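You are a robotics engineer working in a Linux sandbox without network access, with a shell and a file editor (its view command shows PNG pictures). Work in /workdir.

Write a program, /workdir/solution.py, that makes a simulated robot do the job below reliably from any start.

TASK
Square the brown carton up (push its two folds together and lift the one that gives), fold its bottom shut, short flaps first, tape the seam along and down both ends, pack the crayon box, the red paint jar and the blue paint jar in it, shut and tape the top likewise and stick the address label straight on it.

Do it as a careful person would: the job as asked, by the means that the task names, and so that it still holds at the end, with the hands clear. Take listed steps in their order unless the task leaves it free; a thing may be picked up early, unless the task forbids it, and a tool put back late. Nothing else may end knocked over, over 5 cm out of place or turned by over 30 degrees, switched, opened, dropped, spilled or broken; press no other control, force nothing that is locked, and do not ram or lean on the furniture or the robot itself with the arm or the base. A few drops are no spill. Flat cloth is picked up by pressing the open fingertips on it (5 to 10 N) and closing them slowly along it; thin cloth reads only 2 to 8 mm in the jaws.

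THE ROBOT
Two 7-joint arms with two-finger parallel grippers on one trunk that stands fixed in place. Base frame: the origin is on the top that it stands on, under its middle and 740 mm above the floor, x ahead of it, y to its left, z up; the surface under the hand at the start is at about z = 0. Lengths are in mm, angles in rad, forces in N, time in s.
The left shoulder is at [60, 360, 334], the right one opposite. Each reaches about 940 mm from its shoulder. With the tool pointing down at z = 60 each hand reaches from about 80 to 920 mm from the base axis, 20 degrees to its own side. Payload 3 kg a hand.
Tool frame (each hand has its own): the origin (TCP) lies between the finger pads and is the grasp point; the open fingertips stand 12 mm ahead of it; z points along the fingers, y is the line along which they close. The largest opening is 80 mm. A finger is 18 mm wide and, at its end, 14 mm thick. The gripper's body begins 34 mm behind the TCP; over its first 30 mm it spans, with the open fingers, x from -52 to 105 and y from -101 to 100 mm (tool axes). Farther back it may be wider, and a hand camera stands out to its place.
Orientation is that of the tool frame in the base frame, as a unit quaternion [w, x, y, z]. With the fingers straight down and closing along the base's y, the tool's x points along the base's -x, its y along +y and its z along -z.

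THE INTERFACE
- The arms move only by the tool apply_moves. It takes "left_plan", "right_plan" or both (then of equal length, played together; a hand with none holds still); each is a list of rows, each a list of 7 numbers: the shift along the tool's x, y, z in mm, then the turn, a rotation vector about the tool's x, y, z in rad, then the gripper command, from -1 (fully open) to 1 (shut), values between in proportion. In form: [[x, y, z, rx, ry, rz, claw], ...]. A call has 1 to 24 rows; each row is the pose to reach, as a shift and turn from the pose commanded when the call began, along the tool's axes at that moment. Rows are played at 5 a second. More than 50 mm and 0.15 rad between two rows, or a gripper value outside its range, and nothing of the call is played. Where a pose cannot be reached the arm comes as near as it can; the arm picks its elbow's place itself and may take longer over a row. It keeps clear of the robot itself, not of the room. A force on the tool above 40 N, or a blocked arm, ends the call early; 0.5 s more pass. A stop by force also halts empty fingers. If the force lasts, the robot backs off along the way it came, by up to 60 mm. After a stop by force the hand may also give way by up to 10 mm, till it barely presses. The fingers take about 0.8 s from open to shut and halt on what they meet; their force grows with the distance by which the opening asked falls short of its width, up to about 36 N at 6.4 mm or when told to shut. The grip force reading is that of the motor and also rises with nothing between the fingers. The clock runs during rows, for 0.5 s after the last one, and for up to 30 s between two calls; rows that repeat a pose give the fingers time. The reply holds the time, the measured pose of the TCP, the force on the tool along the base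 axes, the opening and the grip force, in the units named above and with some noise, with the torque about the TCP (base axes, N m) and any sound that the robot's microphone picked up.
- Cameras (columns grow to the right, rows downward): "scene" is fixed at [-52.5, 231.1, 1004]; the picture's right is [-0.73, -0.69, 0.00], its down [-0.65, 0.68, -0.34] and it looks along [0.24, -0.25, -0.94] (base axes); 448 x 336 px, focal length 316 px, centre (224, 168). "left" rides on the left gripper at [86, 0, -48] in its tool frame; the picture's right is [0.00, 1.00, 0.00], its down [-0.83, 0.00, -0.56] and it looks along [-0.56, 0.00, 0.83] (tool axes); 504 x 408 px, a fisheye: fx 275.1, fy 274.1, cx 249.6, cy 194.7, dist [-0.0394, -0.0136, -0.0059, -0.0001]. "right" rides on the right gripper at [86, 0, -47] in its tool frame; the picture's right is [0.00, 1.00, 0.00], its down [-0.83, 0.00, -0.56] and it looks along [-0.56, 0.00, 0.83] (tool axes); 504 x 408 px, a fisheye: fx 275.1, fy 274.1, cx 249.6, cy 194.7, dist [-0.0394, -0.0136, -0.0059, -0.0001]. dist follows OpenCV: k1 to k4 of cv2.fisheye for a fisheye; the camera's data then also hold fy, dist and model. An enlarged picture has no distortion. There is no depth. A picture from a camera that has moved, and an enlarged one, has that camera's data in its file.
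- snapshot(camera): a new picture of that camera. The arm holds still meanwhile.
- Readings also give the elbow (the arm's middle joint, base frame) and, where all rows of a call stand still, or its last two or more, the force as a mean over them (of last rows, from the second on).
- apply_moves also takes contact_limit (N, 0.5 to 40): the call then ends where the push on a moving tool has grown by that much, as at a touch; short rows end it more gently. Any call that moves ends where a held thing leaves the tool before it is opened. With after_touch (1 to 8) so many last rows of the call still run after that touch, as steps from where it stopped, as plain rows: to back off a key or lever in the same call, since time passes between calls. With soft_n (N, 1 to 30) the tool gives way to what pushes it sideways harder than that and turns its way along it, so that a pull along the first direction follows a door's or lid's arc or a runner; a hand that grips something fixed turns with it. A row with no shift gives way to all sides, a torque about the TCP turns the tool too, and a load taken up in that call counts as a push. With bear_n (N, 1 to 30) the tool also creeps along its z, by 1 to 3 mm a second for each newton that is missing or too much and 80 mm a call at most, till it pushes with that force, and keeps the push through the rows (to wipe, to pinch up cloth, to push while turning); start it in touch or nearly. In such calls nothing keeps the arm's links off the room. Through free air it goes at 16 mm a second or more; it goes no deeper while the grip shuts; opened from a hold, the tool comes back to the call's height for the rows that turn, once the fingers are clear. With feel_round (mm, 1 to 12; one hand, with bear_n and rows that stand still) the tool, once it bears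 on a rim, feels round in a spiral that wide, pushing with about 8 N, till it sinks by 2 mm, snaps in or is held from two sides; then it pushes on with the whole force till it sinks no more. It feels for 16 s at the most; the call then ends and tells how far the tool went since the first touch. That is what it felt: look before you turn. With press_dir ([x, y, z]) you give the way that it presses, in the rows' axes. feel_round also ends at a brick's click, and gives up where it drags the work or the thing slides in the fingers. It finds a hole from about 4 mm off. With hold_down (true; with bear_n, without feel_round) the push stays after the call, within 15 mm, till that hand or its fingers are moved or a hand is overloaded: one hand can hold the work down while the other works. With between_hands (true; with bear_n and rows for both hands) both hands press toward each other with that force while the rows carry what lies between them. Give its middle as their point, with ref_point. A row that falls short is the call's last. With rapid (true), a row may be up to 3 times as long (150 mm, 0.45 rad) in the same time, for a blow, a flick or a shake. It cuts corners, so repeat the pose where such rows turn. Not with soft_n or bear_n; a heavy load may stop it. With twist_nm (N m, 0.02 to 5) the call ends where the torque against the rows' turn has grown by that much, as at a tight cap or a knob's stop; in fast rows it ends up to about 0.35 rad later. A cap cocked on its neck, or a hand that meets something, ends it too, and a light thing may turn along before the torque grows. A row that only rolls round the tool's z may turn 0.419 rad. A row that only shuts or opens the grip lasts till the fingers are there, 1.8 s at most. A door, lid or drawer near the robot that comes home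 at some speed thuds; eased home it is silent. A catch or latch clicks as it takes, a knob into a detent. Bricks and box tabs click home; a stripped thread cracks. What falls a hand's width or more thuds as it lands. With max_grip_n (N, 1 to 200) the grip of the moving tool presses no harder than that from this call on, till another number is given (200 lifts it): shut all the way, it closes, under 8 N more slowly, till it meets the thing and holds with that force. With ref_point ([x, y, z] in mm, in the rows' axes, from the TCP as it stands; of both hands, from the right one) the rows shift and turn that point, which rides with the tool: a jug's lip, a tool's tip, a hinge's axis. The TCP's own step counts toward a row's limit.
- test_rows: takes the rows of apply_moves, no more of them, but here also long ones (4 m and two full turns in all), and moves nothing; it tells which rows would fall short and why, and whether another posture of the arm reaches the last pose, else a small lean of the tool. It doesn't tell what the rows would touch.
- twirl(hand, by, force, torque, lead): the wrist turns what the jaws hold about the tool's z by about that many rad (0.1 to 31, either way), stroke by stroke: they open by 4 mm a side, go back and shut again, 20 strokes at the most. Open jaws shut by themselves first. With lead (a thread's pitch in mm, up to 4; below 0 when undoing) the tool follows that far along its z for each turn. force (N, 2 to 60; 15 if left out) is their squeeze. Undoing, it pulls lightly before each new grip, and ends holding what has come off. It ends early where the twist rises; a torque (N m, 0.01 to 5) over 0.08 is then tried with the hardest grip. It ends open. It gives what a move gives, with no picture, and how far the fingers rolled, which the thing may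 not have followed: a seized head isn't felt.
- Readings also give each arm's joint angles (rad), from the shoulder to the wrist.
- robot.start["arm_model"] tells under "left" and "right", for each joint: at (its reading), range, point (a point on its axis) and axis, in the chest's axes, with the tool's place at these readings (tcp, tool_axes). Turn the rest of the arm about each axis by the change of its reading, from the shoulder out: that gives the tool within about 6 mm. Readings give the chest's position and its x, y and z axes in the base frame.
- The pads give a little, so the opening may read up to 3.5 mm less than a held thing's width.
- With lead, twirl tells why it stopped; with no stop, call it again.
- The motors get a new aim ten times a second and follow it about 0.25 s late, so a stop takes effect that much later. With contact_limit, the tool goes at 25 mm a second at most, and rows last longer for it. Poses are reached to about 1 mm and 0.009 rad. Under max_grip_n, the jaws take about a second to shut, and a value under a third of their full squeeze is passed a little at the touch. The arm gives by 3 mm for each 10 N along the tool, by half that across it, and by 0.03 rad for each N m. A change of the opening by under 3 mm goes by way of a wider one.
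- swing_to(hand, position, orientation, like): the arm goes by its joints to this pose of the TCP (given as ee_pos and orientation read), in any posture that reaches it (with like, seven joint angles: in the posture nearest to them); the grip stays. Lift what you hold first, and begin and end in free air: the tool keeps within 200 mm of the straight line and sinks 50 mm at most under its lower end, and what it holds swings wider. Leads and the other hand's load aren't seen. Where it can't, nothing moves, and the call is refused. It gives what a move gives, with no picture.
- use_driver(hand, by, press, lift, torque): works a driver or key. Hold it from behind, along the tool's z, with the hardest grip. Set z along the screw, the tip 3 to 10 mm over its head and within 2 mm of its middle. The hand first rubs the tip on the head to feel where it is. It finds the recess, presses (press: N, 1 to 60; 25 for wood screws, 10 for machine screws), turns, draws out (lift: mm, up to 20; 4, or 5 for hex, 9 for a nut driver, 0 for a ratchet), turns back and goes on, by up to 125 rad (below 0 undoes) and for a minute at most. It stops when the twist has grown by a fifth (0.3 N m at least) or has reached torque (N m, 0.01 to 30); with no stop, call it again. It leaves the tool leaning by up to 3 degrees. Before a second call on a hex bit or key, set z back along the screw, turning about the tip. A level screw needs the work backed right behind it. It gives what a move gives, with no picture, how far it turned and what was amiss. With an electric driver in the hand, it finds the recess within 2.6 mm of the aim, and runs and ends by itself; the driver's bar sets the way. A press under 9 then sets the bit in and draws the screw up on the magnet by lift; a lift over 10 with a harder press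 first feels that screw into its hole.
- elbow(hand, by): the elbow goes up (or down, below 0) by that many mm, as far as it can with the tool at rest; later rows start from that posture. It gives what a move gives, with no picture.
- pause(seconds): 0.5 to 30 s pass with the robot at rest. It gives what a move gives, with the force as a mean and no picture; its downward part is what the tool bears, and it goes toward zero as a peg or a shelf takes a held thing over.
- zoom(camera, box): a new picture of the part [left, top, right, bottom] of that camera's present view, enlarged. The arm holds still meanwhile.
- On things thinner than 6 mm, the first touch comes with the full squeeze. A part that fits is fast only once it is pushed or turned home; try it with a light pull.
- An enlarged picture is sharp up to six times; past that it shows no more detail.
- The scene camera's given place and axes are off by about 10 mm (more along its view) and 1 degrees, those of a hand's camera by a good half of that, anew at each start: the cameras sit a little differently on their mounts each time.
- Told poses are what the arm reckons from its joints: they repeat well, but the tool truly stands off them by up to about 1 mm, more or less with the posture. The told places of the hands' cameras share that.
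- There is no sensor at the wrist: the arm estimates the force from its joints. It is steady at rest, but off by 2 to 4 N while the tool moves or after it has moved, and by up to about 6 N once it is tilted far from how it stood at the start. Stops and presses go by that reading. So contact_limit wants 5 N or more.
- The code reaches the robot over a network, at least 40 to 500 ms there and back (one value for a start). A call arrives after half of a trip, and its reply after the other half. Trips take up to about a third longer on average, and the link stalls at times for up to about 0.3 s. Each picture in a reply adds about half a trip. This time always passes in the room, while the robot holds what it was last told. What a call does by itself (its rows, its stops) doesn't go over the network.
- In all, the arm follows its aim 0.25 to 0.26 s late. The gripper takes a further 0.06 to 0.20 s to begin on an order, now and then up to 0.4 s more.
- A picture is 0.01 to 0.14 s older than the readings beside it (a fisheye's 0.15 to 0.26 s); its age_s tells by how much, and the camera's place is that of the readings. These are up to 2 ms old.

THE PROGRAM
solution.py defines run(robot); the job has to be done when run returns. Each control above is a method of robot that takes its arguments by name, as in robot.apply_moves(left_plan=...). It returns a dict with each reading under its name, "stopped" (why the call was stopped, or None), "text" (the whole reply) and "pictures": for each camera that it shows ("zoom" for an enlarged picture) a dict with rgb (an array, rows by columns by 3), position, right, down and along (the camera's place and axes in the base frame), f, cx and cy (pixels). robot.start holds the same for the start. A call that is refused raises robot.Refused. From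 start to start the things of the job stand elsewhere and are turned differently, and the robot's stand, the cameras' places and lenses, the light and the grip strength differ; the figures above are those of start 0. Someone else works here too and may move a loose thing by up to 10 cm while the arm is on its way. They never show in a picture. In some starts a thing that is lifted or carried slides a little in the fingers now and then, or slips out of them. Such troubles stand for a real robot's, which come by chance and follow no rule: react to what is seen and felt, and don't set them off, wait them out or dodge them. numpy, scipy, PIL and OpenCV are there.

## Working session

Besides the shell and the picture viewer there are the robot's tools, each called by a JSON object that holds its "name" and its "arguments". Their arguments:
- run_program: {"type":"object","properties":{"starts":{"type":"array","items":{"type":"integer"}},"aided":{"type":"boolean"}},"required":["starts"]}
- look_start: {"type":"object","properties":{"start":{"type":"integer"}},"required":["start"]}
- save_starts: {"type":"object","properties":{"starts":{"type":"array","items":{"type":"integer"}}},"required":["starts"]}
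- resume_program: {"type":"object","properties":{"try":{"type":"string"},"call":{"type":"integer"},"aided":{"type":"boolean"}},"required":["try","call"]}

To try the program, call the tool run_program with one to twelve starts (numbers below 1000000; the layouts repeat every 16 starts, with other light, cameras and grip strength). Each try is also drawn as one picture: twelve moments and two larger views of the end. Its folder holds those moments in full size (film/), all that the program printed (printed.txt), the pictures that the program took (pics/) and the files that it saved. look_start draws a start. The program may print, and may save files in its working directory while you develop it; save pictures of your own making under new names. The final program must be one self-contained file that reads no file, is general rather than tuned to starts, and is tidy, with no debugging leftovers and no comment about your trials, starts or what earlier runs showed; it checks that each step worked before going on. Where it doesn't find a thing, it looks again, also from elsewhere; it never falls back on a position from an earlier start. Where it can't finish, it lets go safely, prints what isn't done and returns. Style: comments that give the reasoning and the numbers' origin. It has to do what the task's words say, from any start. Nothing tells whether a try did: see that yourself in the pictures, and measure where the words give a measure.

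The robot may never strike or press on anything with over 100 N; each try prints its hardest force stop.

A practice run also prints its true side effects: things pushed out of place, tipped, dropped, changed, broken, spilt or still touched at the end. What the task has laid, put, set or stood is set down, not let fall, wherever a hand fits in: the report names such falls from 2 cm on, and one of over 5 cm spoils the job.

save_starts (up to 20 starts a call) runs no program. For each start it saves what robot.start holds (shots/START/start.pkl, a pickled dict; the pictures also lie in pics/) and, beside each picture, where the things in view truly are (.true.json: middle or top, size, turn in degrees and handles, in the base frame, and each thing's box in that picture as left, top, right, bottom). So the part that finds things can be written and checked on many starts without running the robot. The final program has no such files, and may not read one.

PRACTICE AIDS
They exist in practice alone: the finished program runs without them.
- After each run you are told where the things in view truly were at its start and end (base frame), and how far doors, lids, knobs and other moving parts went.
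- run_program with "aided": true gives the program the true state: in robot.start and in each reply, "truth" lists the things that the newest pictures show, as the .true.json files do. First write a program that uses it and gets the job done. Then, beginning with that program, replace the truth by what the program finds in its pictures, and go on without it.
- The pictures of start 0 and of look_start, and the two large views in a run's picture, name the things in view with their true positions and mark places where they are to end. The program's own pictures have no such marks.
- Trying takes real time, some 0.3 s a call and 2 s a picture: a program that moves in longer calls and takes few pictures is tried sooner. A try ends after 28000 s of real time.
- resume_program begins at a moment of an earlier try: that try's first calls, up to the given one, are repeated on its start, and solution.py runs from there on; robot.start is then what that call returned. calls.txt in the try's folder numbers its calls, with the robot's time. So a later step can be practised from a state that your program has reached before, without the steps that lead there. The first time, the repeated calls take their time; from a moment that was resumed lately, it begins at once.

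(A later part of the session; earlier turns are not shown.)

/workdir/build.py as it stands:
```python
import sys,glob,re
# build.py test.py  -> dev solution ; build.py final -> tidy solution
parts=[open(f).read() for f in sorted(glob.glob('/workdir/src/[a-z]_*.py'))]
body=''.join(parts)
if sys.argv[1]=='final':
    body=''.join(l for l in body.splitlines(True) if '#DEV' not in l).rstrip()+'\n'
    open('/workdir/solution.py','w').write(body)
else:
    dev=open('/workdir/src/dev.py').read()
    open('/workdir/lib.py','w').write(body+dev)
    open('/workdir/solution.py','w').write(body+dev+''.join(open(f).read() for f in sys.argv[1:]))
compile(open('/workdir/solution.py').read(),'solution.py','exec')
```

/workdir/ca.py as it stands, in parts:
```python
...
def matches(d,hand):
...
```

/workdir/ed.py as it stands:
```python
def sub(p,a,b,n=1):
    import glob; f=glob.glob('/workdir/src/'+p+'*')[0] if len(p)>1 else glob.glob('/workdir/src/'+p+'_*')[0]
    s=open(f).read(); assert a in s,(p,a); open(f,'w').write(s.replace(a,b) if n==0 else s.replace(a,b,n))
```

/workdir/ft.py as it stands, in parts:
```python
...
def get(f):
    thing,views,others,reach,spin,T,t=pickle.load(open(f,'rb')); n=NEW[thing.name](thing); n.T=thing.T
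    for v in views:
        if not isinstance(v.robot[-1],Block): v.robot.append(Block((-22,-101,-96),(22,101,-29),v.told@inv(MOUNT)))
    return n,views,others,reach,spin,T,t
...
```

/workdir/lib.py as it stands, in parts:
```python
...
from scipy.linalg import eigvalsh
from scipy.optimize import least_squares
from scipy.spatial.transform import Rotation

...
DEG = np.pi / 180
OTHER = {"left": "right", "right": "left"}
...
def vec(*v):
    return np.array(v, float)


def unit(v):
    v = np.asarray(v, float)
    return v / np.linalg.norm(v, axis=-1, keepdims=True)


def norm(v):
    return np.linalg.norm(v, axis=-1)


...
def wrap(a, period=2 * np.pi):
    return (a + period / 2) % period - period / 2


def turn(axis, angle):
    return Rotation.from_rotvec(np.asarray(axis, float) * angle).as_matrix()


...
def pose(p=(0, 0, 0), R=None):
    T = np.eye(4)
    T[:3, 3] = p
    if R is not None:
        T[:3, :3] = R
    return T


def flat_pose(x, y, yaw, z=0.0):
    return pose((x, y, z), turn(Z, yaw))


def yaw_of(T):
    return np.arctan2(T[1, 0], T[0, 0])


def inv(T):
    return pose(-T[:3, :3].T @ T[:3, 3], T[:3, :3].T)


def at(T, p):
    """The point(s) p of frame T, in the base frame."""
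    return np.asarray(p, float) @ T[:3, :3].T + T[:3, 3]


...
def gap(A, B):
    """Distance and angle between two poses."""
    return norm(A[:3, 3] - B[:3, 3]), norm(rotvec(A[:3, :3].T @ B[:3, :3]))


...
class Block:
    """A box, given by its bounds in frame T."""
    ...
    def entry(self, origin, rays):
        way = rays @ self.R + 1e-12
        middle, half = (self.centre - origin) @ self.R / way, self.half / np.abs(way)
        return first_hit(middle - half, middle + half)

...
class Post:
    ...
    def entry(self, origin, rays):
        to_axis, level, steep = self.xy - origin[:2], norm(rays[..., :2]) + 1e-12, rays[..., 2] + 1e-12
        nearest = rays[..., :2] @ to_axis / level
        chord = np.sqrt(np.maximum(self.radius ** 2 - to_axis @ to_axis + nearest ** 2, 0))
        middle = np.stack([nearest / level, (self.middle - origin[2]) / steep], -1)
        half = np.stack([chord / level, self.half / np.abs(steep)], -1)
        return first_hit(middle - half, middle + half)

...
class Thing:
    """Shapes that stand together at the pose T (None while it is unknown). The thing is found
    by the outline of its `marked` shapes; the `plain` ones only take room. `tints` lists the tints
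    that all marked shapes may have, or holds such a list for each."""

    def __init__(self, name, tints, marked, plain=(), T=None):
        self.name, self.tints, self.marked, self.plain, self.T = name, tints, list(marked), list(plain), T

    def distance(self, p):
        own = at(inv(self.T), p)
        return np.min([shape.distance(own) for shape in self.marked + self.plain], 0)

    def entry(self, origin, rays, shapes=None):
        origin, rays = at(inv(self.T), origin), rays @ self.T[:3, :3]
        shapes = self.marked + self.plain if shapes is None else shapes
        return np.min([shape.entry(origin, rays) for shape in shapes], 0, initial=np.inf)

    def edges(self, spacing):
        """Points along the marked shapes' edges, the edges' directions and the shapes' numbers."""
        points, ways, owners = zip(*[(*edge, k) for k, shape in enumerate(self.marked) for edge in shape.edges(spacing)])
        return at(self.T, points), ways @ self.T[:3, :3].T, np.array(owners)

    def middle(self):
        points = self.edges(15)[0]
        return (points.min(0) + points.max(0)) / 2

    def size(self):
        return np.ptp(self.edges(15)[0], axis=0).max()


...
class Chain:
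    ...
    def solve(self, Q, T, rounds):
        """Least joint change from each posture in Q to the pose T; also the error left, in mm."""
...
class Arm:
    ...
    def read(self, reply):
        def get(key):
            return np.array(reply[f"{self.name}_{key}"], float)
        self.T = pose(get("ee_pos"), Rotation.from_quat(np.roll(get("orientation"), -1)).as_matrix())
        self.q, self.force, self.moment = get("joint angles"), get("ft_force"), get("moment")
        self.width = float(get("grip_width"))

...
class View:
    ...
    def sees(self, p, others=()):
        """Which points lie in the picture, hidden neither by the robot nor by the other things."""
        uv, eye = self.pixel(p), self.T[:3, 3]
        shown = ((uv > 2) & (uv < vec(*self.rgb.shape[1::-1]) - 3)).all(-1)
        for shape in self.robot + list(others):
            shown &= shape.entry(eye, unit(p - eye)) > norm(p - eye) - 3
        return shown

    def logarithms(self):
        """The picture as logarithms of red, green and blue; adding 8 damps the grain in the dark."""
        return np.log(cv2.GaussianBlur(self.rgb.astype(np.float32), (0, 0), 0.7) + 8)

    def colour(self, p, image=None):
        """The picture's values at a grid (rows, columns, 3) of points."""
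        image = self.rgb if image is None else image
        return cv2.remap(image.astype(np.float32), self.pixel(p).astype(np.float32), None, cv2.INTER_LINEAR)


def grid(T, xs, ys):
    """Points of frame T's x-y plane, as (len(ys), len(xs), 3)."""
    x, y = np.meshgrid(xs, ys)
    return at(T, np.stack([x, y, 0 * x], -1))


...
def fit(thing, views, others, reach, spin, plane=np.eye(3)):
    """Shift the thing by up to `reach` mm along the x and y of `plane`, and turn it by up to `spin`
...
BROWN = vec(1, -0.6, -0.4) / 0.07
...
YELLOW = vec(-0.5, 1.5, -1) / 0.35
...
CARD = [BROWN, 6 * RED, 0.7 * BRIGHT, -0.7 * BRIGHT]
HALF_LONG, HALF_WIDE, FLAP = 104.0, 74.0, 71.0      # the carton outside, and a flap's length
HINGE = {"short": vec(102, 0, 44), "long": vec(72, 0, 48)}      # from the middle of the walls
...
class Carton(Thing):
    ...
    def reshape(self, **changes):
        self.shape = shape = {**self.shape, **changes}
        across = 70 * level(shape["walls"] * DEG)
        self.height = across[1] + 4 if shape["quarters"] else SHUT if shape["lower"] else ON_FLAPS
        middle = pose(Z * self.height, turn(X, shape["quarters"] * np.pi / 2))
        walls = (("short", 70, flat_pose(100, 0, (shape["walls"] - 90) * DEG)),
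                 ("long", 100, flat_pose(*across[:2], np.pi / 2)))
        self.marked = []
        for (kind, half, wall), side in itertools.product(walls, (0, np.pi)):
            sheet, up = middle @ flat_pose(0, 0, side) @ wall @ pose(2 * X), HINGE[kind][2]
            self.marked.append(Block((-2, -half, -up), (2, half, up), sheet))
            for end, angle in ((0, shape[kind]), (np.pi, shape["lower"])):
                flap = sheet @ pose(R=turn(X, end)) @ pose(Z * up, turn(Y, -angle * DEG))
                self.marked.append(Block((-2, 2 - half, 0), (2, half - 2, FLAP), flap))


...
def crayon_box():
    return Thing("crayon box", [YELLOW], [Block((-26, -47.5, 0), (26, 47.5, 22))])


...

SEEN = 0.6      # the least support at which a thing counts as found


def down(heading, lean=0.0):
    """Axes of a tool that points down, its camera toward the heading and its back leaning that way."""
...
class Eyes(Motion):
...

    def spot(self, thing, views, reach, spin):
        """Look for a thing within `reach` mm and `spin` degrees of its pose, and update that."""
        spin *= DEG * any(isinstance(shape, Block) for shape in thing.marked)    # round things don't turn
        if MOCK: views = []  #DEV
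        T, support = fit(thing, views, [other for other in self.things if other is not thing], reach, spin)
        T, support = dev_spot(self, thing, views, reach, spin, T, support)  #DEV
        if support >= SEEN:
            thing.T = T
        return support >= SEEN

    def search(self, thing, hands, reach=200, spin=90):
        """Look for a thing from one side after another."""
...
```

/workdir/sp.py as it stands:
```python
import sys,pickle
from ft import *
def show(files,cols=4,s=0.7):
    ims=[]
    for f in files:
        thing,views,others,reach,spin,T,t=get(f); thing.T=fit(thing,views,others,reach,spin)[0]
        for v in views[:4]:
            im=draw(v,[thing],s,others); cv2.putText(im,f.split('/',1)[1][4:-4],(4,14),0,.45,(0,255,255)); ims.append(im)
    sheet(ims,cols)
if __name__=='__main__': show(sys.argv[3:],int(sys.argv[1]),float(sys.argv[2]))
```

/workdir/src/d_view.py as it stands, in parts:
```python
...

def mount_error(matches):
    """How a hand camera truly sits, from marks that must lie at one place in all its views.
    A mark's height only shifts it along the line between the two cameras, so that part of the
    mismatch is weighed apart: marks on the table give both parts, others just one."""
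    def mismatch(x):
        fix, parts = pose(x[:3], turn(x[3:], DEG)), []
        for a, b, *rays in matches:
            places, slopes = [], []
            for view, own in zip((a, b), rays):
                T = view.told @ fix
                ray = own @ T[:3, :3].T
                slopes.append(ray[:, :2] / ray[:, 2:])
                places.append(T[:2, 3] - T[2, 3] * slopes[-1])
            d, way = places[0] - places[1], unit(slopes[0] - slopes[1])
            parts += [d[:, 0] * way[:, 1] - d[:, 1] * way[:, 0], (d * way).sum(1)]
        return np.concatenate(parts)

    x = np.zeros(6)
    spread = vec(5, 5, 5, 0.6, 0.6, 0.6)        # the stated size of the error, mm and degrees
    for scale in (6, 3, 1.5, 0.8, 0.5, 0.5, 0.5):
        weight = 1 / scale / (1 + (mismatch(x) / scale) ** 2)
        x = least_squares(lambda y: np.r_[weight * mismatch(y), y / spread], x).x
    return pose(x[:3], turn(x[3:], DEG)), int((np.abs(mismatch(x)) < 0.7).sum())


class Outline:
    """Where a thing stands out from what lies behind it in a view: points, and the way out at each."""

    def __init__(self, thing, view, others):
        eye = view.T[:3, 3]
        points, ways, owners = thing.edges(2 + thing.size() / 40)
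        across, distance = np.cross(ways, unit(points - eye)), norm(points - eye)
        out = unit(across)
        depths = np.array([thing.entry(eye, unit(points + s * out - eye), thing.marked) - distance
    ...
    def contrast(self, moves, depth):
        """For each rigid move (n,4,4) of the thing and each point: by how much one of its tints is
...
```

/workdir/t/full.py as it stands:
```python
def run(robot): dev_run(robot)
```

View /workdir/v/m.png

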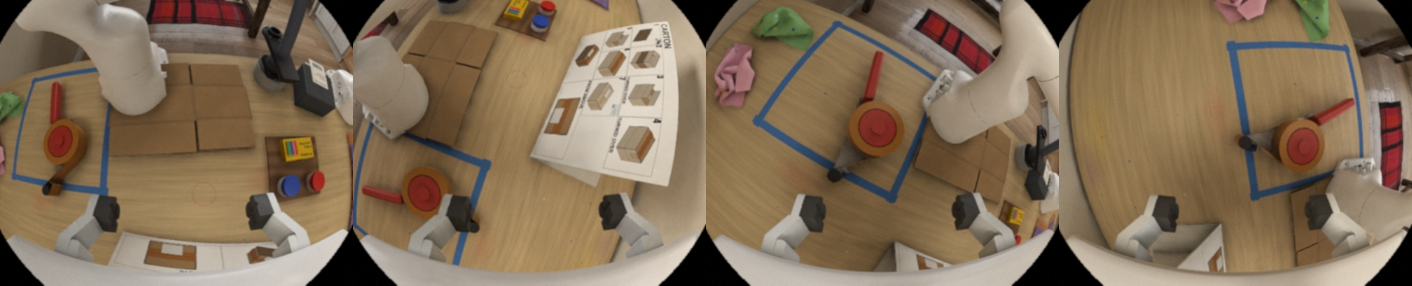

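```bash
cd /workdir && cat > cd.py <<'E'
from ca import *
from multiprocessing import Pool
def mount3(matches, random, spread, n=60):
    def mismatch(x):
        fix, parts = pose(x[:3], turn(x[3:6], DEG)), []
        W = pose((0,0,x[7]), turn((x[8],x[9],0),DEG))
        for a, b, *rays in matches:
            places, slopes = [], []
            for view, own in zip((a, b), rays):
                T = W @ view.told @ fix
                th=np.arccos(own[:,2:]); th2=th*(1+x[6]/100+x[10]/100*th**2); own=np.hstack([own[:,:2]/np.sin(th)*np.sin(th2),np.cos(th2)])
                ray = own @ T[:3, :3].T
                slopes.append(ray[:, :2] / ray[:, 2:])
                places.append(T[:2, 3] - T[2, 3] * slopes[-1])
            d, way = places[0] - places[1], unit(slopes[1] - slopes[0])
            parts.append([d[:, 0] * way[:, 1] - d[:, 1] * way[:, 0], (d * way).sum(1)])
        return np.hstack(parts)
    N=len(spread)
    def refine(x):
        for scale in (3, 2, 1.5, 1, 0.7, 0.5, 0.5, 0.5, .5):
            r = mismatch(x)
            J = np.stack([(mismatch(x + 0.01 * s) - r) / 0.01 for s in np.diag(spread)], -1)
            weight = (1 / scale / (1 + np.cumsum((r / scale) ** 2, 0))).ravel()
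            A = J.reshape(-1, N) * weight[:, None]
            x = x - spread * np.linalg.solve(A.T @ A + np.eye(N), A.T @ (weight * r.ravel()) + x / spread)
        return x
    def agreement(x): return np.exp(-np.cumsum((mismatch(x) / 0.7) ** 2, 0)).sum()
    x = max((refine(x) for x in random.normal(0, spread, (n, N))),key=agreement)
    return x, agreement(x)
B=[7,7,7,.6,.6,.6]; e=1e-6
def one(a):
    s,h=a; M,_,_=matches(f'runs/054_start{s}',h); o=[]
    for name,ex in (('base',[e]*5),('lens',[1,e,e,e,1]),('table',[e,3,.3,.3,e])):
        x,sc=mount3(M,np.random.default_rng(0),vec(*B,*ex)); o.append(f'{s}{h[0]} {name} {sc:.0f} '+' '.join(f'{v:.1f}' for v in x if abs(v)>1e-4))
    return '\n'.join(o)
print('\n'.join(Pool(2).map(one,[(26,'right'),(24,'right'),(29,'right'),(16,'right'),(20,'left'),(22,'left')])))
E
python3 cd.py
```

```text
26r base 150 -7.0 0.9 -7.5 0.4 0.2 -0.4
26r lens 152 -7.1 1.0 -5.1 0.4 0.3 -0.3 0.7 -0.2
26r table 168 -7.1 -0.7 -8.8 0.3 0.2 -0.4 0.8 -0.1 -0.1
24r base 145 -1.3 -0.5 8.3 -0.2 0.3 0.4
24r lens 147 -0.3 -0.5 8.4 -0.2 0.2 0.4 0.1 -0.5
24r table 151 -1.7 0.9 8.9 0.0 0.3 0.4 0.4 0.0 -0.2
29r base 205 4.5 -2.8 -6.4 0.0 0.5 -0.4
29r lens 208 3.9 -2.4 -4.6 0.1 0.5 -0.4 0.4 -0.1
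29r table 215 3.8 -1.7 -5.1 0.1 0.5 -0.5 1.6 0.0 -0.0
16r base 287 -1.9 4.1 2.1 0.4 0.1 -0.0
16r lens 290 -2.0 4.2 3.9 0.4 0.1 -0.0 0.4 -0.2
16r table 291 -2.2 4.4 2.6 0.4 0.1 -0.0 0.5 -0.0 0.0
20l base 191 1.5 7.3 11.6 -0.1 0.3 -0.2
20l lens 191 1.2 7.2 9.6 -0.1 0.4 -0.2 -0.4 0.2
20l table 195 1.5 7.5 11.2 -0.0 0.3 -0.2 -0.5 -0.1 0.2
22l base 190 -3.2 -0.3 7.7 0.5 -0.2 -0.4
22l lens 189 -3.2 -0.2 6.8 0.5 -0.2 -0.4 -0.2 -0.1
22l table 191 -2.9 -0.3 7.3 0.5 -0.3 -0.4 -1.7 0.1 -0.1
```

```bash
cd /workdir && cat > ce.py <<'E'
from ft import *
import re
old=pose((-5.53,1.40,-3.66),turn((0.31,-0.06,-0.53),DEG))
for f in sorted(glob.glob('runs/054_start26/spot*16.pkl'),key=lambda f:int(re.search(r'spot(\d+)',f)[1])):
    thing,views,others,reach,spin,T0,t=get(f); o=f[21:-4]
    R=[v for v in views if gap(inv(v.told)@v.T,old)[0]<.1]
    if not R or not t: continue
    if thing.name=='carton' and thing.shape['walls']==77: continue
    for x in ((-5.53,1.4,-3.66,.31,-.06,-.53),(-6.97,.92,-7.51,.38,.24,-.35),(-7.1,-.7,-8.8,.3,.2,-.4)):
        for v in R: v.T=v.told@pose(x[:3],turn(x[3:],DEG))
        T,s=fit(thing,views,others,reach,spin); flat=thing.name=='carton' and thing.shape['walls']<10
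        e=at(inv(T),t.get('mid',t['centre']))+X*70*flat
        o+=f" | {s:.2f} {e[0]:.0f},{e[1]:.0f},{wrap(t['yaw']-yaw_of(T)/DEG,90):.1f}"
    print(o)
E
python3 ce.py
```

```text
39_lea16 | 0.75 1,-3,-0.7 | 0.75 0,-2,-0.1 | 0.75 -2,-2,-0.3
45_lea16 | 0.73 5,-2,0.5 | 0.71 2,-1,0.8 | 0.73 0,-1,0.7
62_car16 | 0.98 -4,-1,-1.5 | 0.98 -3,0,-0.5 | 0.98 -1,0,-0.5
111_car16 | 0.73 4,4,0.7 | 0.76 3,2,0.4 | 0.79 3,2,0.5
125_tap16 | 0.79 3,1,0.0 | 0.80 1,-0,0.3 | 0.79 -0,-1,0.5
180_tap16 | 0.84 3,0,0.7 | 0.85 1,-0,0.7 | 0.85 -1,-1,0.7
202_car16 | 0.59 3,-3,1.5 | 0.97 -3,-1,-1.8 | 0.97 -1,0,-1.4
206_car16 | 0.81 2,-2,0.9 | 0.94 3,-2,0.4 | 0.94 3,-1,-0.1
220_car16 | 0.84 -9,-1,-0.6 | 0.95 1,-1,1.0 | 0.95 -0,0,0.2
233_car16 | 0.71 0,-1,-0.5 | 0.96 1,-0,-0.6 | 0.94 1,-1,-0.5
244_car16 | 0.83 -6,-0,-0.0 | 0.92 -3,0,-0.0 | 0.92 -2,0,-0.0
```

```bash
cd /workdir && cat hd.py; python3 hd.py runs/054_start22/held3*.pkl runs/054_start26/held1*.pkl runs/053_start3/held3*.pkl | cut -c1-150; python3 ft.py 4 1 runs/054_start{16,18,22,26}/spot*_{cra,red,blu}16.pkl | tr '|' '\n' | awk '{printf "%s %s %s %s %s| ", $1,$2,$3,$4,$5}'
```

```text
from ft import *
ims=[]
for f in sys.argv[1:]:
    th,v,T,t=pickle.load(open(f,'rb')); th=NEW[th.name](th); th.T=T; tool=v.told@inv(MOUNT); v.robot=[Block((-22,-101,-96),(22,101,-29),tool)]
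    pl=tool[:3,:3][:,[2,0,1]]
    for reach,spin in ((16,10),(60,30)):
        th.T=T; F,s=fit(th,[v],[],reach,spin*DEG,pl); D=inv(T)@F
        print(f[5:],th.name,round(s,2),D[:3,3],rotvec(D[:3,:3])/DEG,'true',t and at(inv(T),t['centre']),t and t['tilt'])
    th.T=F; ims.append(draw(v,[th],.6))
sheet(ims,4)
054_start22/held339.pkl tape gun 0.49 [ 5.03 -0.   -7.11] [-0.01 -8.03 -0.  ] true [ 1.48 -2.24 28.45] 1
054_start22/held339.pkl tape gun 0.37 [ 7.34 -0.01 -9.29] [ -0.01 -11.46  -0.  ] true [ 1.48 -2.24 28.45] 1
054_start22/held352.pkl tape gun 0.47 [ 3.11 -0.   -2.43] [-0.   -3.95  0.  ] true [ 1.08 -1.71 28.39] 90
054_start22/held352.pkl tape gun 0.47 [ 3.18 -0.   -2.54] [-0.   -3.95  0.  ] true [ 1.08 -1.71 28.39] 90
054_start22/held375.pkl tape gun 0.48 [ 4.51  0.   -5.05] [-0.01 -6.27 -0.01] true [ 0.36 -2.36 28.11] 90
054_start22/held375.pkl tape gun 0.35 [ 7.29  0.   -6.94] [ -0.01 -10.11  -0.01] true [ 0.36 -2.36 28.11] 90
054_start26/held128.pkl tape gun 0.4 [  6.24  -0.01 -13.47] [-0.01 -7.94  0.  ] true [ 4.66 -3.09 30.15] 1
054_start26/held128.pkl tape gun 0.4 [  6.23  -0.01 -13.64] [-0.01 -8.02  0.  ] true [ 4.66 -3.09 30.15] 1
054_start26/held142.pkl tape gun 0.5 [-4.26 -0.   -3.9 ] [-0.    3.67  0.  ] true [ 3.82 -2.14 29.25] 89
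054_start26/held142.pkl tape gun 0.5 [-4.32 -0.   -4.08] [-0.    3.67  0.  ] true [ 3.82 -2.14 29.25] 89
054_start26/held168.pkl tape gun 0.19 [  6.47   0.04 -14.8 ] [ 0.01 -9.65 -0.02] true [ 3.58 -2.31 29.77] 89
054_start26/held168.pkl tape gun 0.16 [  5.92   0.04 -14.56] [ 0.01 -9.09 -0.02] true [ 3.58 -2.31 29.77] 89
053_start3/held302.pkl red paint jar 0.54 [ 1.8   1.8  -3.04] [ 2.49 -2.49 -0.  ] true [-0.48  0.46 19.24] 12
053_start3/held302.pkl red paint jar 0.53 [ 2.31  2.32 -3.48] [ 3.27 -3.27 -0.  ] true [-0.48  0.46 19.24] 12
053_start3/held317.pkl blue paint jar 0.51 [ 2.86 -2.86 -2.12] [-4.15 -4.15  0.  ] true [-0.15 -0.54 20.58] 12
053_start3/held317.pkl blue paint jar 0.53 [ 2.16 -2.16 -1.81] [-3.17 -3.17  0.  ] true [-0.15 -0.54 20.58] 12
053_start3/held383.pkl tape gun 0.39 [ 2.89 -0.01 -6.09] [-0.01 -5.5   0.  ] true [-2.43 -1.72 28.28] 89
053_start3/held383.pkl tape gun 0.4 [ 3.16 -0.01 -6.43] [-0.01 -5.79  0.  ] true [-2.43 -1.72 28.28] 89
16/236_cra16 0.97 e-1,0,0.2 f0.02/72/12 | 16/247_cra16 0.96 e2,0,-0.2 f0.14/41/3 | 16/251_red16 0.98 e-1,0,-43.0 f0.00/105/14 | 16/262_red16 0.98 e2,-1,-44.0 f0.28/88/17 | 16/266_blu16 0.98 e-1,1,-43.0 f0.04/23/16 | 16/277_blu16 0.98 e-3,-0,3.1 f0.38/102/1 | 18/241_cra16 0.97 e-0,1,0.1 f0.25/30/2 | 18/252_cra16 0.81 e3,-1,0.7 f0.12/40/2 | 18/256_red16 0.98 e0,1,-24.0 f0.04/23/16 | 18/258_red16 0.98 e1,1,-24.0 f0.01/51/16 | 18/269_red16 0.98 e2,-3,22.1 f0.31/87/17 | 18/273_blu16 0.98 e1,0,-24.0 f0.01/108/14 | 18/284_blu16 0.98 e-2,-1,19.5 f0.29/102/1 | 22/245_cra16 0.97 e-1,1,0.8 f-0.00/91/14 | 22/256_cra16 0.92 e2,1,-0.3 f0.16/76/4 | 22/260_red16 0.98 e0,-1,10.0 f0.06/25/16 | 22/271_red16 0.98 e3,-1,-26.1 f0.14/59/16 | 22/278_blu16 0.98 e0,-0,10.0 f0.05/25/16 | 22/289_blu16 0.98 e-1,-1,-35.1 f0.41/84/1 | 26/253_cra16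 0.97 e-1,1,0.1 f-0.00/100/30 | 26/264_cra16 0.55 e2,-1,-0.9 f0.13/40/2 | 26/277_red16 0.98 e-0,0,1.0 f0.04/25/16 | 26/288_red16 0.98 e2,-1,-33.5 f0.32/82/17 | 26/292_blu16 0.98 e0,-0,1.0 f0.04/20/16 | 26/303_blu16 0.98 e-2,-2,42.0 f0.35/107/1 | 
```

View /workdir/v/m.png

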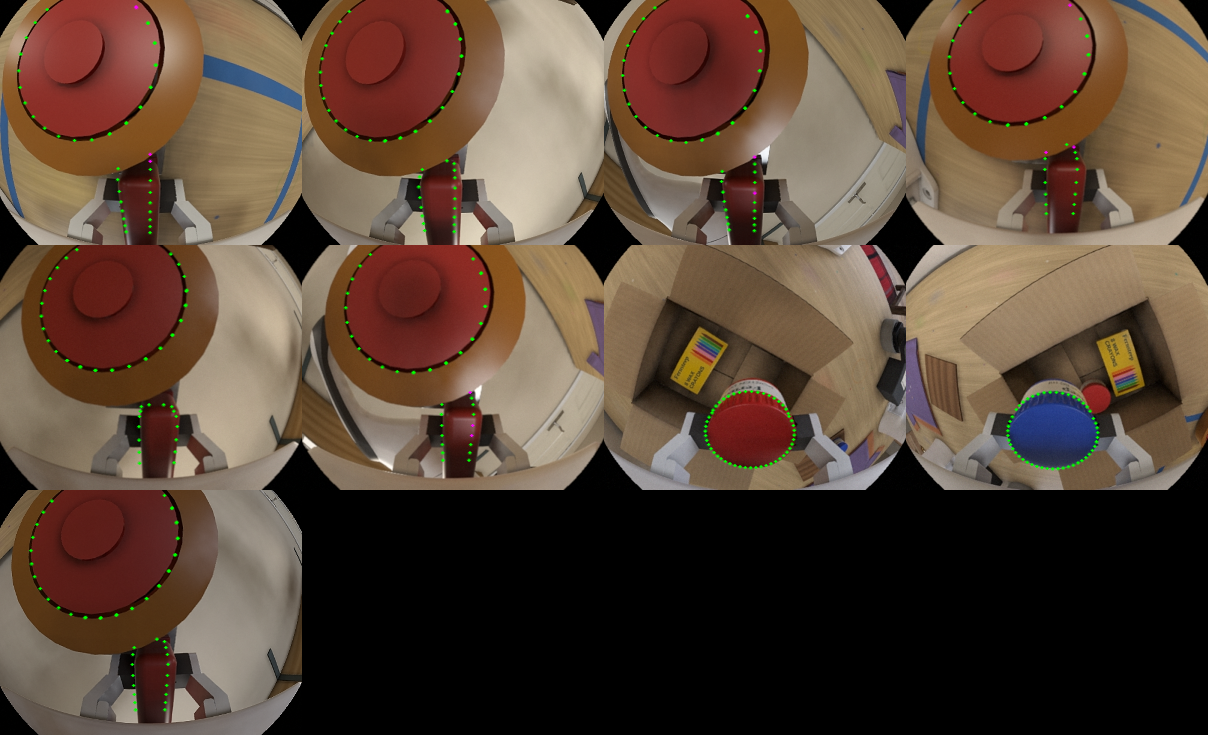

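```bash
cd /workdir && cp -r src src_054
python3 - <<'E'
from ed import sub
import re
s=open('src/d_view.py').read()
a=s.index('def mount_error'); b=s.index('class Outline')
s=s[:a]+'''def mount_error(matches, random):
    """How a hand camera truly sits, from marks that must lie at one place in all its views.
    A mark's height only shifts it along the line between the two cameras, so that part of the
    mismatch is weighed apart: marks on the table give both parts, others just one. Raised marks
    can pass for the table, so the fit is begun from many guesses."""
    def parts(x):
        """The camera's error and the arm's own (a lift and a tilt), in units of their stated sizes."""
        return pose(7 * x[:3], turn(x[3:6], 0.6 * DEG)), pose(1.5 * x[6] * Z, turn((*x[7:], 0), 0.15 * DEG))

    def mismatch(x):
        (fix, sag), misses = parts(x), []
        for a, b, *rays in matches:
            places, slopes = [], []
            for view, own in zip((a, b), rays):
                T = sag @ view.told @ fix
                ray = own @ T[:3, :3].T
                slopes.append(ray[:, :2] / ray[:, 2:])
                places.append(T[:2, 3] - T[2, 3] * slopes[-1])
            d, way = places[0] - places[1], unit(slopes[0] - slopes[1])
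            misses.append([d[:, 0] * way[:, 1] - d[:, 1] * way[:, 0], (d * way).sum(1)])
        return np.hstack(misses)

    def refined(x):
        for scale in (3, 2, 1.5, 1, 0.7, 0.5, 0.5, 0.5):
            miss = mismatch(x)
            weight = 1 / scale / (1 + np.cumsum((miss / scale) ** 2, 0))
            J = np.array([(weight * (mismatch(x + d / 100) - miss) * 100).ravel() for d in np.eye(9)])
            x = x - np.linalg.solve(J @ J.T + np.eye(9), J @ (weight * miss).ravel() + x)
        return x

    def agreement(x):
        return np.exp(-np.cumsum((mismatch(x) / 0.7) ** 2, 0)).sum()

    best = max(map(refined, random.normal(size=(100, 9))), key=agreement)
    return parts(best)[0], agreement(best)


'''+s[b:]
open('src/d_view.py','w').write(s)
sub('a',"from scipy.optimize import least_squares\n","")
sub('f',"mount_error(matches)","mount_error(matches, self.random)")
# per-thing threshold
sub('a','''    that all marked shapes may have, or holds such a list for each."""

    def __init__(self, name, tints, marked, plain=(), T=None):
        self.name, self.tints, self.marked, self.plain, self.T = name, tints, list(marked), list(plain), T
''','''    that all marked shapes may have, or holds such a list for each. It counts as found where the
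    share `enough` of its outline is seen."""

    def __init__(self, name, tints, marked, plain=(), T=None, enough=0.6):
        self.name, self.tints, self.marked, self.plain = name, tints, list(marked), list(plain)
        self.T, self.enough = T, enough
''')
sub('f','''SEEN = 0.6      # the least support at which a thing counts as found


''','')
sub('f','''        T, support = fit(thing, views, [other for other in self.things if other is not thing], reach, spin)
''','''        T, support = fit(thing, views, self.others(thing), reach, spin)
''')
sub('f','''        if support >= SEEN:
            thing.T = T
        return support >= SEEN
''','''        if support >= thing.enough:
            thing.T = T
        return support >= thing.enough
''')
sub('f','''    def spot(self''','''    def others(self, thing):
        return [other for other in self.things if other is not thing]

    def spot(self''')
sub('e','''    return Thing("crayon box", [YELLOW], [Block((-26, -47.5, 0), (26, 47.5, 22))])''','''    """Nothing else is yellow, and in the dark of the carton only some of its edges show."""
    return Thing("crayon box", [YELLOW], [Block((-26, -47.5, 0), (26, 47.5, 22))], enough=0.4)''')
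sub('e','''        self.marked = []
        for (kind, half, wall), side in itertools.product(walls, (0, np.pi)):
            sheet, up = middle @ flat_pose(0, 0, side) @ wall @ pose(2 * X), HINGE[kind][2]
            self.marked.append(Block((-2, -half, -up), (2, half, up), sheet))
            for end, angle in ((0, shape[kind]), (np.pi, shape["lower"])):
                flap = sheet @ pose(R=turn(X, end)) @ pose(Z * up, turn(Y, -angle * DEG))
                self.marked.append(Block((-2, 2 - half, 0), (2, half - 2, FLAP), flap))
''','''        self.marked, self.flaps = [], {}
        for (kind, half, wall), (hand, side) in itertools.product(walls, zip(OTHER, (0, np.pi))):
            sheet, up = middle @ flat_pose(0, 0, side) @ wall @ pose(2 * X), HINGE[kind][2]
            self.marked.append(Block((-2, -half, -up), (2, half, up), sheet))
            for end, angle in ((np.pi, shape["lower"]), (0, shape[kind])):
                flap = sheet @ pose(R=turn(X, end)) @ pose(Z * up, turn(Y, -angle * DEG))
                self.marked.append(Block((-2, 2 - half, 0), (2, half - 2, FLAP), flap))
            self.flaps[kind, hand] = self.marked[-1]        # the one that this hand folds

    def variant(self, **changes):
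        other = copy.copy(self)
        other.reshape(**changes)
        return other
''')
E
python3 build.py t/full.py && cat > fa.py <<'E'
from ft import *
import re
def angles(c,views,others,kind,hand):
    A=np.arange(-133,71,7); rest=[s for s in c.marked if s is not c.flaps[kind,hand]]; S=[]
    for a in A:
        th=Thing('flap',CARD,[c.variant(**{kind:a}).flaps[kind,hand]],rest,c.T)
        O=[o for o in (Outline(th,v,others) for v in views) if len(o.points)]
        S.append(sum((o.contrast(np.eye(4)[None],4)[0]>0.5)@o.weight for o in O)/(sum(o.weight.sum() for o in O)+15))
    S=np.array(S); k=S.argmax(); return A[k],S[k],S[np.abs(A-A[k])>25].max()
def one(f):
    cv2.setNumThreads(1)
    c,views,others,reach,spin,T,t=get(f); c.T=T
    if not t or 'now' not in t or c.shape['quarters'] or len(views)<2 or c.shape['walls']<90: return ''
    o=f[14:24]; end='top' if c.shape['lower'] else 'bottom'
    for kind,ns in (('short',('left','right')),('long',('front','back'))):
        o+=f" | {[round(t['now'].get(f'{n} {end} flap',999)) for n in ns]}"
        for h in OTHER: o+=' %d %.2f/%.2f'%angles(c,views,others,kind,h)
    return o+'\n'
fs=sorted(sys.argv[1:],key=lambda f:(f.split('/')[1],int(f.split('spot')[1].split('_')[0])))
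print(''.join(Pool(2).map(one,fs,1)))
E
time python3 fa.py runs/054_start{16,18,22,26}/spot*_car16.pkl
```

```text
16/spot106 | [91, 91] -133 0.58/0.50 -133 0.51/0.39 | [-1, -1] 0 0.55/0.30 0 0.50/0.33
16/spot191 | [90, 90] 63 0.48/0.36 -63 0.47/0.46 | [90, 90] 70 0.22/0.12 0 0.30/0.23
16/spot216 | [0, 0] 0 0.54/0.40 0 0.57/0.37 | [1, 0] 0 0.56/0.34 0 0.69/0.43
16/spot227 | [-78, -77] -126 0.76/0.70 -126 0.76/0.71 | [1, 0] 0 0.56/0.30 0 0.53/0.34
16/spot286 | [-78, -77] -77 0.81/0.72 -14 0.81/0.73 | [-52, -51] -49 0.67/0.55 -56 0.63/0.54
16/spot300 | [96, 93] -28 0.65/0.58 -133 0.61/0.42 | [-52, -51] -35 0.63/0.62 -56 0.64/0.57
16/spot315 | [96, 93] -105 0.43/0.09 -42 0.55/0.52 | [47, 46] -126 0.48/0.10 -126 0.14/0.02
18/spot107 | [85, 89] 63 0.49/0.47 -133 0.52/0.44 | [-1, -1] 0 0.64/0.40 0 0.55/0.33
18/spot193 | [90, 90] 63 0.49/0.47 63 0.59/0.49 | [90, 90] 49 0.24/0.16 0 0.23/0.19
18/spot220 | [0, 0] 0 0.60/0.37 0 0.55/0.33 | [1, 0] 7 0.61/0.40 0 0.62/0.45
18/spot231 | [-78, -76] -77 0.72/0.71 -126 0.75/0.73 | [1, 0] 0 0.52/0.32 0 0.50/0.30
18/spot293 | [-78, -76] -77 0.82/0.78 -112 0.72/0.71 | [-51, -50] -49 0.70/0.56 -49 0.69/0.55
18/spot307 | [96, 94] 21 0.63/0.61 -133 0.60/0.43 | [-51, -50] -28 0.61/0.57 -49 0.72/0.56
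18/spot322 | [96, 94] -7 0.65/0.55 -63 0.63/0.55 | [47, 46] 42 0.38/0.37 42 0.37/0.27
22/spot108 | [86, 88] -105 0.59/0.58 63 0.44/0.40 | [-2, -1] 0 0.60/0.34 0 0.56/0.37
22/spot198 | [90, 90] 70 0.51/0.44 70 0.53/0.48 | [90, 90] 49 0.28/0.10 0 0.26/0.26
22/spot225 | [0, 0] 0 0.68/0.42 0 0.60/0.37 | [1, 0] 0 0.67/0.45 0 0.60/0.49
22/spot236 | [-76, -77] -77 0.77/0.69 -77 0.73/0.65 | [1, 0] 0 0.50/0.35 0 0.57/0.40
22/spot297 | [-76, -77] -70 0.85/0.70 -77 0.85/0.76 | [-51, -51] -42 0.58/0.52 -49 0.69/0.60
22/spot309 | [93, -60] -133 0.58/0.53 -63 0.76/0.73 | [-50, -51] -49 0.68/0.62 -49 0.75/0.56
22/spot323 | [92, -122] -21 0.60/0.50 -119 0.65/0.54 | [47, 47] 49 0.43/0.39 42 0.49/0.29
26/spot111 | [84, 89] -70 0.48/0.48 -133 0.54/0.48 | [-2, -1] 0 0.54/0.37 0 0.54/0.37
26/spot202 | [90, 90] 63 0.57/0.43 70 0.61/0.56 | [90, 90] 70 0.30/0.28 14 0.30/0.23
26/spot206 | [90, 90] 63 0.56/0.37 70 0.55/0.47 | [90, 90] 70 0.29/0.24 42 0.33/0.19
26/spot233 | [0, 0] 7 0.59/0.46 0 0.58/0.45 | [0, 0] 7 0.48/0.41 0 0.67/0.47
26/spot244 | [-79, -74] -84 0.79/0.71 -133 0.66/0.62 | [0, 0] 0 0.56/0.28 0 0.57/0.29

real	0m30.356s
user	0m49.062s
sys	0m2.548s
```

```bash
cd /workdir && python3 - <<'E'
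s=open('fa.py').read()
a=s.index("        S.append("); b=s.index("    S=np.array(S)")
s=s[:a]+'''        fl=th.marked[0]; tip=[((at(inv(c.T),o.points)-fl.centre)@fl.R)[:,2]>35 for o in O]
        S.append(sum((o.contrast(np.eye(4)[None],3.5)[0]>0.5)[k].sum() for o,k in zip(O,tip))/(sum(k.sum() for k in tip)+3))
'''+s[b:]
s=s.replace('-133,71,7','-130,61,5')
open('fa.py','w').write(s)
E
python3 fa.py runs/054_start{16,22,26}/spot*_car16.pkl
```

```text
16/spot106 | [91, 91] -70 0.71/0.40 50 0.50/0.27 | [-1, -1] -5 0.89/0.44 -5 0.94/0.59
16/spot191 | [90, 90] 60 0.80/0.47 -110 0.56/0.33 | [90, 90] -105 0.57/0.56 50 0.62/0.43
16/spot216 | [0, 0] 0 0.95/0.45 0 0.95/0.47 | [1, 0] 0 0.81/0.50 0 0.86/0.56
16/spot227 | [-78, -77] -80 0.89/0.54 -75 0.74/0.51 | [1, 0] 0 0.95/0.59 5 0.84/0.44
16/spot286 | [-78, -77] -75 0.86/0.72 -75 0.91/0.70 | [-52, -51] -55 0.75/0.51 -50 0.69/0.64
16/spot300 | [96, 93] 0 0.83/0.68 55 0.41/0.30 | [-52, -51] -45 0.87/0.52 -50 0.78/0.52
16/spot315 | [96, 93] -95 0.60/0.15 -105 0.62/0.00 | [47, 46] -115 0.73/0.00 -125 0.29/0.00
22/spot108 | [86, 88] -100 0.82/0.64 50 0.38/0.25 | [-2, -1] -5 0.87/0.51 -5 0.94/0.40
22/spot198 | [90, 90] 60 0.65/0.44 -60 0.38/0.38 | [90, 90] 55 0.55/0.43 45 0.50/0.45
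22/spot225 | [0, 0] 0 0.95/0.49 0 0.91/0.43 | [1, 0] 0 0.85/0.54 0 0.92/0.67
22/spot236 | [-76, -77] -80 0.81/0.67 -75 0.74/0.53 | [1, 0] 5 0.87/0.61 0 0.93/0.52
22/spot297 | [-76, -77] -70 0.80/0.66 -75 0.87/0.65 | [-51, -51] 40 0.87/0.26 -50 0.85/0.69
22/spot309 | [93, -60] 20 0.81/0.63 -65 0.89/0.44 | [-50, -51] -50 0.90/0.54 -50 0.83/0.60
22/spot323 | [92, -122] -25 0.73/0.56 -120 0.79/0.73 | [47, 47] 45 0.91/0.69 40 0.91/0.50
26/spot111 | [84, 89] -70 0.79/0.60 50 0.48/0.23 | [-2, -1] 0 0.72/0.47 -5 0.92/0.42
26/spot202 | [90, 90] -110 0.67/0.65 -110 0.64/0.40 | [90, 90] 5 0.54/0.52 55 0.50/0.48
26/spot206 | [90, 90] 60 0.75/0.47 -105 0.54/0.50 | [90, 90] -15 0.62/0.38 5 0.61/0.54
26/spot233 | [0, 0] 5 0.78/0.55 0 0.89/0.60 | [0, 0] 5 0.79/0.46 5 0.88/0.68
26/spot244 | [-79, -74] -80 0.81/0.71 -70 0.81/0.51 | [0, 0] 0 0.95/0.56 0 0.92/0.42
```

```bash
cd /workdir && cat > fb.py <<'E'
from ft import *
def one(f):
    cv2.setNumThreads(1)
    c,views,others,reach,spin,T,t=get(f); c.T=T
    if not t or 'now' not in t or c.shape['quarters'] or len(views)<2 or c.shape['walls']<90 or c.shape['long']==90 or c.shape['short']==0: return ''
    o=f[14:24]; end='top' if c.shape['lower'] else 'bottom'
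    o+=f" {[round(t['now'].get(f'{n} {end} flap',999)) for n in ('left','right')]}"
    c.reshape(short=90); c.tints=CARD[:2]
    O=[Outline(c,v,others) for v in views]
    P=at(inv(c.T),np.vstack([q.points for q in O])); ok=np.concatenate([q.contrast(np.eye(4)[None],5)[0]>.5 for q in O])
    for e in (1,-1):
        k=(P[:,0]*e>95)&(np.abs(P[:,1])<70); o+=f' {ok[k].sum()}/{k.sum()}'
    return o+' | '
fs=sorted(sys.argv[1:],key=lambda f:(f.split('/')[1],int(f.split('spot')[1].split('_')[0])))
print(''.join(Pool(2).map(one,fs,1)))
E
python3 fb.py runs/054_start*/spot*_car16.pkl
```

```text
16/spot106 [91, 91] 14/14 20/21 | 16/spot227 [-78, -77] 24/24 24/24 | 16/spot286 [-78, -77] 42/43 34/43 | 16/spot300 [96, 93] 14/14 14/14 | 16/spot315 [96, 93] 16/16 16/16 | 18/spot107 [85, 89] 16/19 15/15 | 18/spot231 [-78, -76] 24/24 25/32 | 18/spot293 [-78, -76] 40/42 29/41 | 18/spot307 [96, 94] 13/13 13/13 | 18/spot322 [96, 94] 22/28 24/30 | 20/spot111 [86, 88] 11/12 12/14 | 21/spot110 [85, 88] 12/14 15/15 | 22/spot108 [86, 88] 15/17 11/11 | 22/spot236 [-76, -77] 24/24 10/17 | 22/spot297 [-76, -77] 40/43 36/42 | 22/spot309 [93, -60] 13/13 13/20 | 22/spot323 [92, -122] 23/27 20/28 | 23/spot118 [85, 90] 12/14 14/14 | 24/spot110 [88, 87] 8/13 13/18 | 26/spot111 [84, 89] 8/11 15/15 | 26/spot244 [-79, -74] 23/24 8/20 | 28/spot109 [86, 87] 15/19 21/22 | 
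```

```bash
cd /workdir && python3 - <<'E'
s=open('fb.py').read()
a=s.index("    O=[Outline"); b=s.index("    return o+")
s=s[:a]+'''    top=c.T@pose(Z*(c.height+44))
    for e in (1,-1):
        o+=' ;'
        for v in views:
            eye=v.T[:3,3]; im=v.logarithms(); m=[]
            for xs,ys in ((range(120,161,5),range(-50,51,10)),(range(195,236,5),range(-80,81,16))):
                p=grid(top,e*np.array(xs),ys); k=v.sees(p)
                for th in others+[c]: k&=np.isinf(th.entry(eye,unit(p-eye)))
                m.append((v.colour(p,im)@BROWN)[k])
            o+=f' {np.median(m[0])-np.median(m[1]):.1f}' if min(map(len,m))>10 else ' -'
'''+s[b:]
open('fb.py','w').write(s)
E
python3 fb.py runs/054_start*/spot*_car16.pkl; python3 sp.py 4 0.7 runs/054_start22/spot{309,225}_car16.pkl
```

```text
16/spot106 [91, 91] ; - 0.9 ; 0.3 - | 16/spot227 [-78, -77] ; - 0.9 ; 0.4 - | 16/spot286 [-78, -77] ; 0.5 -0.1 ; -0.1 -0.2 | 16/spot300 [96, 93] ; - -0.1 ; 2.0 - | 16/spot315 [96, 93] ; - - ; - - | 18/spot107 [85, 89] ; - 2.5 ; 2.0 - | 18/spot231 [-78, -76] ; - 0.7 ; 0.3 - | 18/spot293 [-78, -76] ; 0.2 -0.0 ; -0.1 -0.2 | 18/spot307 [96, 94] ; - -0.1 ; 1.8 - | 18/spot322 [96, 94] ; - - ; - - | 20/spot111 [86, 88] ; - 1.4 ; 1.8 - | 21/spot110 [85, 88] ; - 1.1 ; 1.3 - | 22/spot108 [86, 88] ; - 2.5 ; 0.1 - | 22/spot236 [-76, -77] ; - 0.7 ; 0.4 - | 22/spot297 [-76, -77] ; 0.4 -0.1 ; -0.1 0.2 | 22/spot309 [93, -60] ; - -0.1 ; 0.0 - | 22/spot323 [92, -122] ; - - ; - - | 23/spot118 [85, 90] ; - 1.6 ; 1.7 - | 24/spot110 [88, 87] ; - 2.1 ; 0.2 - | 26/spot111 [84, 89] ; - 1.8 ; 0.3 - | 26/spot244 [-79, -74] ; - 1.0 ; 0.1 - | 28/spot109 [86, 87] ; - 0.7 ; 0.2 - | 
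```

View /workdir/v/m.png

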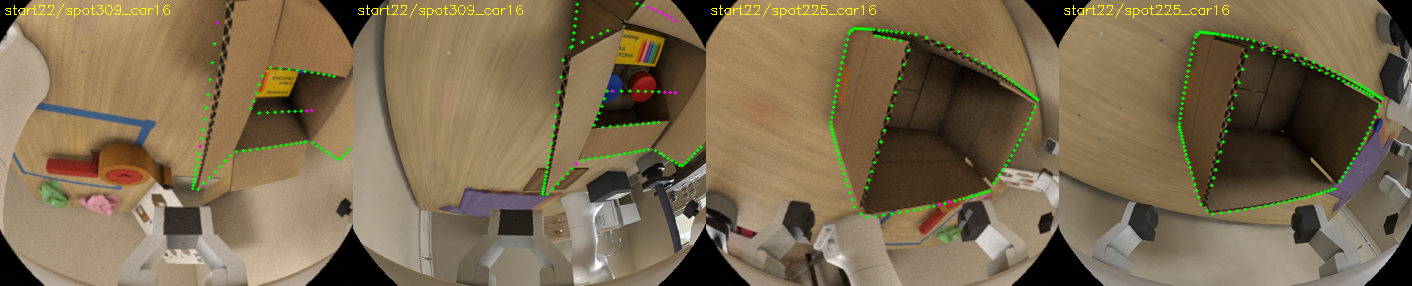

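```bash
cd /workdir && python3 - <<'E'
s=open('fb.py').read()
a=s.index("    top=c.T"); b=s.index("    return o+")
s=s[:a]+'''    top=c.T@pose(Z*(c.height+46))
    for e in (1,-1):
        o+=' ;'
        for v in views:
            eye=v.T[:3,3]; im=v.logarithms(); m=[]
            for xs in (range(50,76,5),range(-12,13,5)):
                p=grid(top,e*np.array(xs),range(-50,51,10)); k=v.sees(p)&(c.entry(eye,unit(p-eye))>norm(p-eye)-3)
                m.append((v.colour(p,im)[...,0])[k])
            o+=f' {np.median(m[0])-np.median(m[1]):.1f}' if min(map(len,m))>10 else ' -'
'''+s[b:]
s=s.replace(" or c.shape['short']==0"," or c.shape['long']==47")
open('fb.py','w').write(s)
E
python3 fb.py runs/054_start*/spot*_car16.pkl
```

```text
16/spot106 [91, 91] ; 1.4 1.5 ; 1.4 1.4 | 16/spot216 [0, 0] ; 0.3 -0.0 ; 0.1 0.5 | 16/spot227 [-78, -77] ; 0.3 -0.2 ; -0.1 0.2 | 16/spot286 [-78, -77] ; -0.2 0.1 ; 0.1 -0.2 | 16/spot300 [96, 93] ; 1.3 1.1 ; 1.2 1.4 | 18/spot107 [85, 89] ; 1.5 1.6 ; 1.5 1.5 | 18/spot220 [0, 0] ; 0.2 -0.1 ; 0.1 0.5 | 18/spot231 [-78, -76] ; 0.2 -0.2 ; -0.2 0.3 | 18/spot293 [-78, -76] ; -0.2 0.1 ; 0.1 -0.2 | 18/spot307 [96, 94] ; 1.2 1.4 ; 1.1 1.5 | 20/spot111 [86, 88] ; 1.5 1.6 ; 1.5 1.5 | 21/spot110 [85, 88] ; 1.5 1.4 ; 1.5 1.4 | 22/spot108 [86, 88] ; 1.5 1.4 ; 1.5 1.4 | 22/spot225 [0, 0] ; 0.3 -0.2 ; 0.1 0.3 | 22/spot236 [-76, -77] ; 0.2 -0.1 ; -0.1 0.3 | 22/spot297 [-76, -77] ; -0.3 0.0 ; 0.1 -0.2 | 22/spot309 [93, -60] ; 0.7 1.5 ; 0.1 1.0 | 23/spot118 [85, 90] ; 1.5 1.5 ; 1.4 1.4 | 24/spot110 [88, 87] ; 1.3 1.5 ; 1.3 1.5 | 26/spot111 [84, 89] ; 1.6 1.5 ; 1.5 1.5 | 26/spot233 [0, 0] ; 0.2 0.1 ; 0.2 0.7 | 26/spot244 [-79, -74] ; -0.1 -0.2 ; -0.3 0.4 | 28/spot109 [86, 87] ; 1.6 1.6 ; 1.6 1.5 | 
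```

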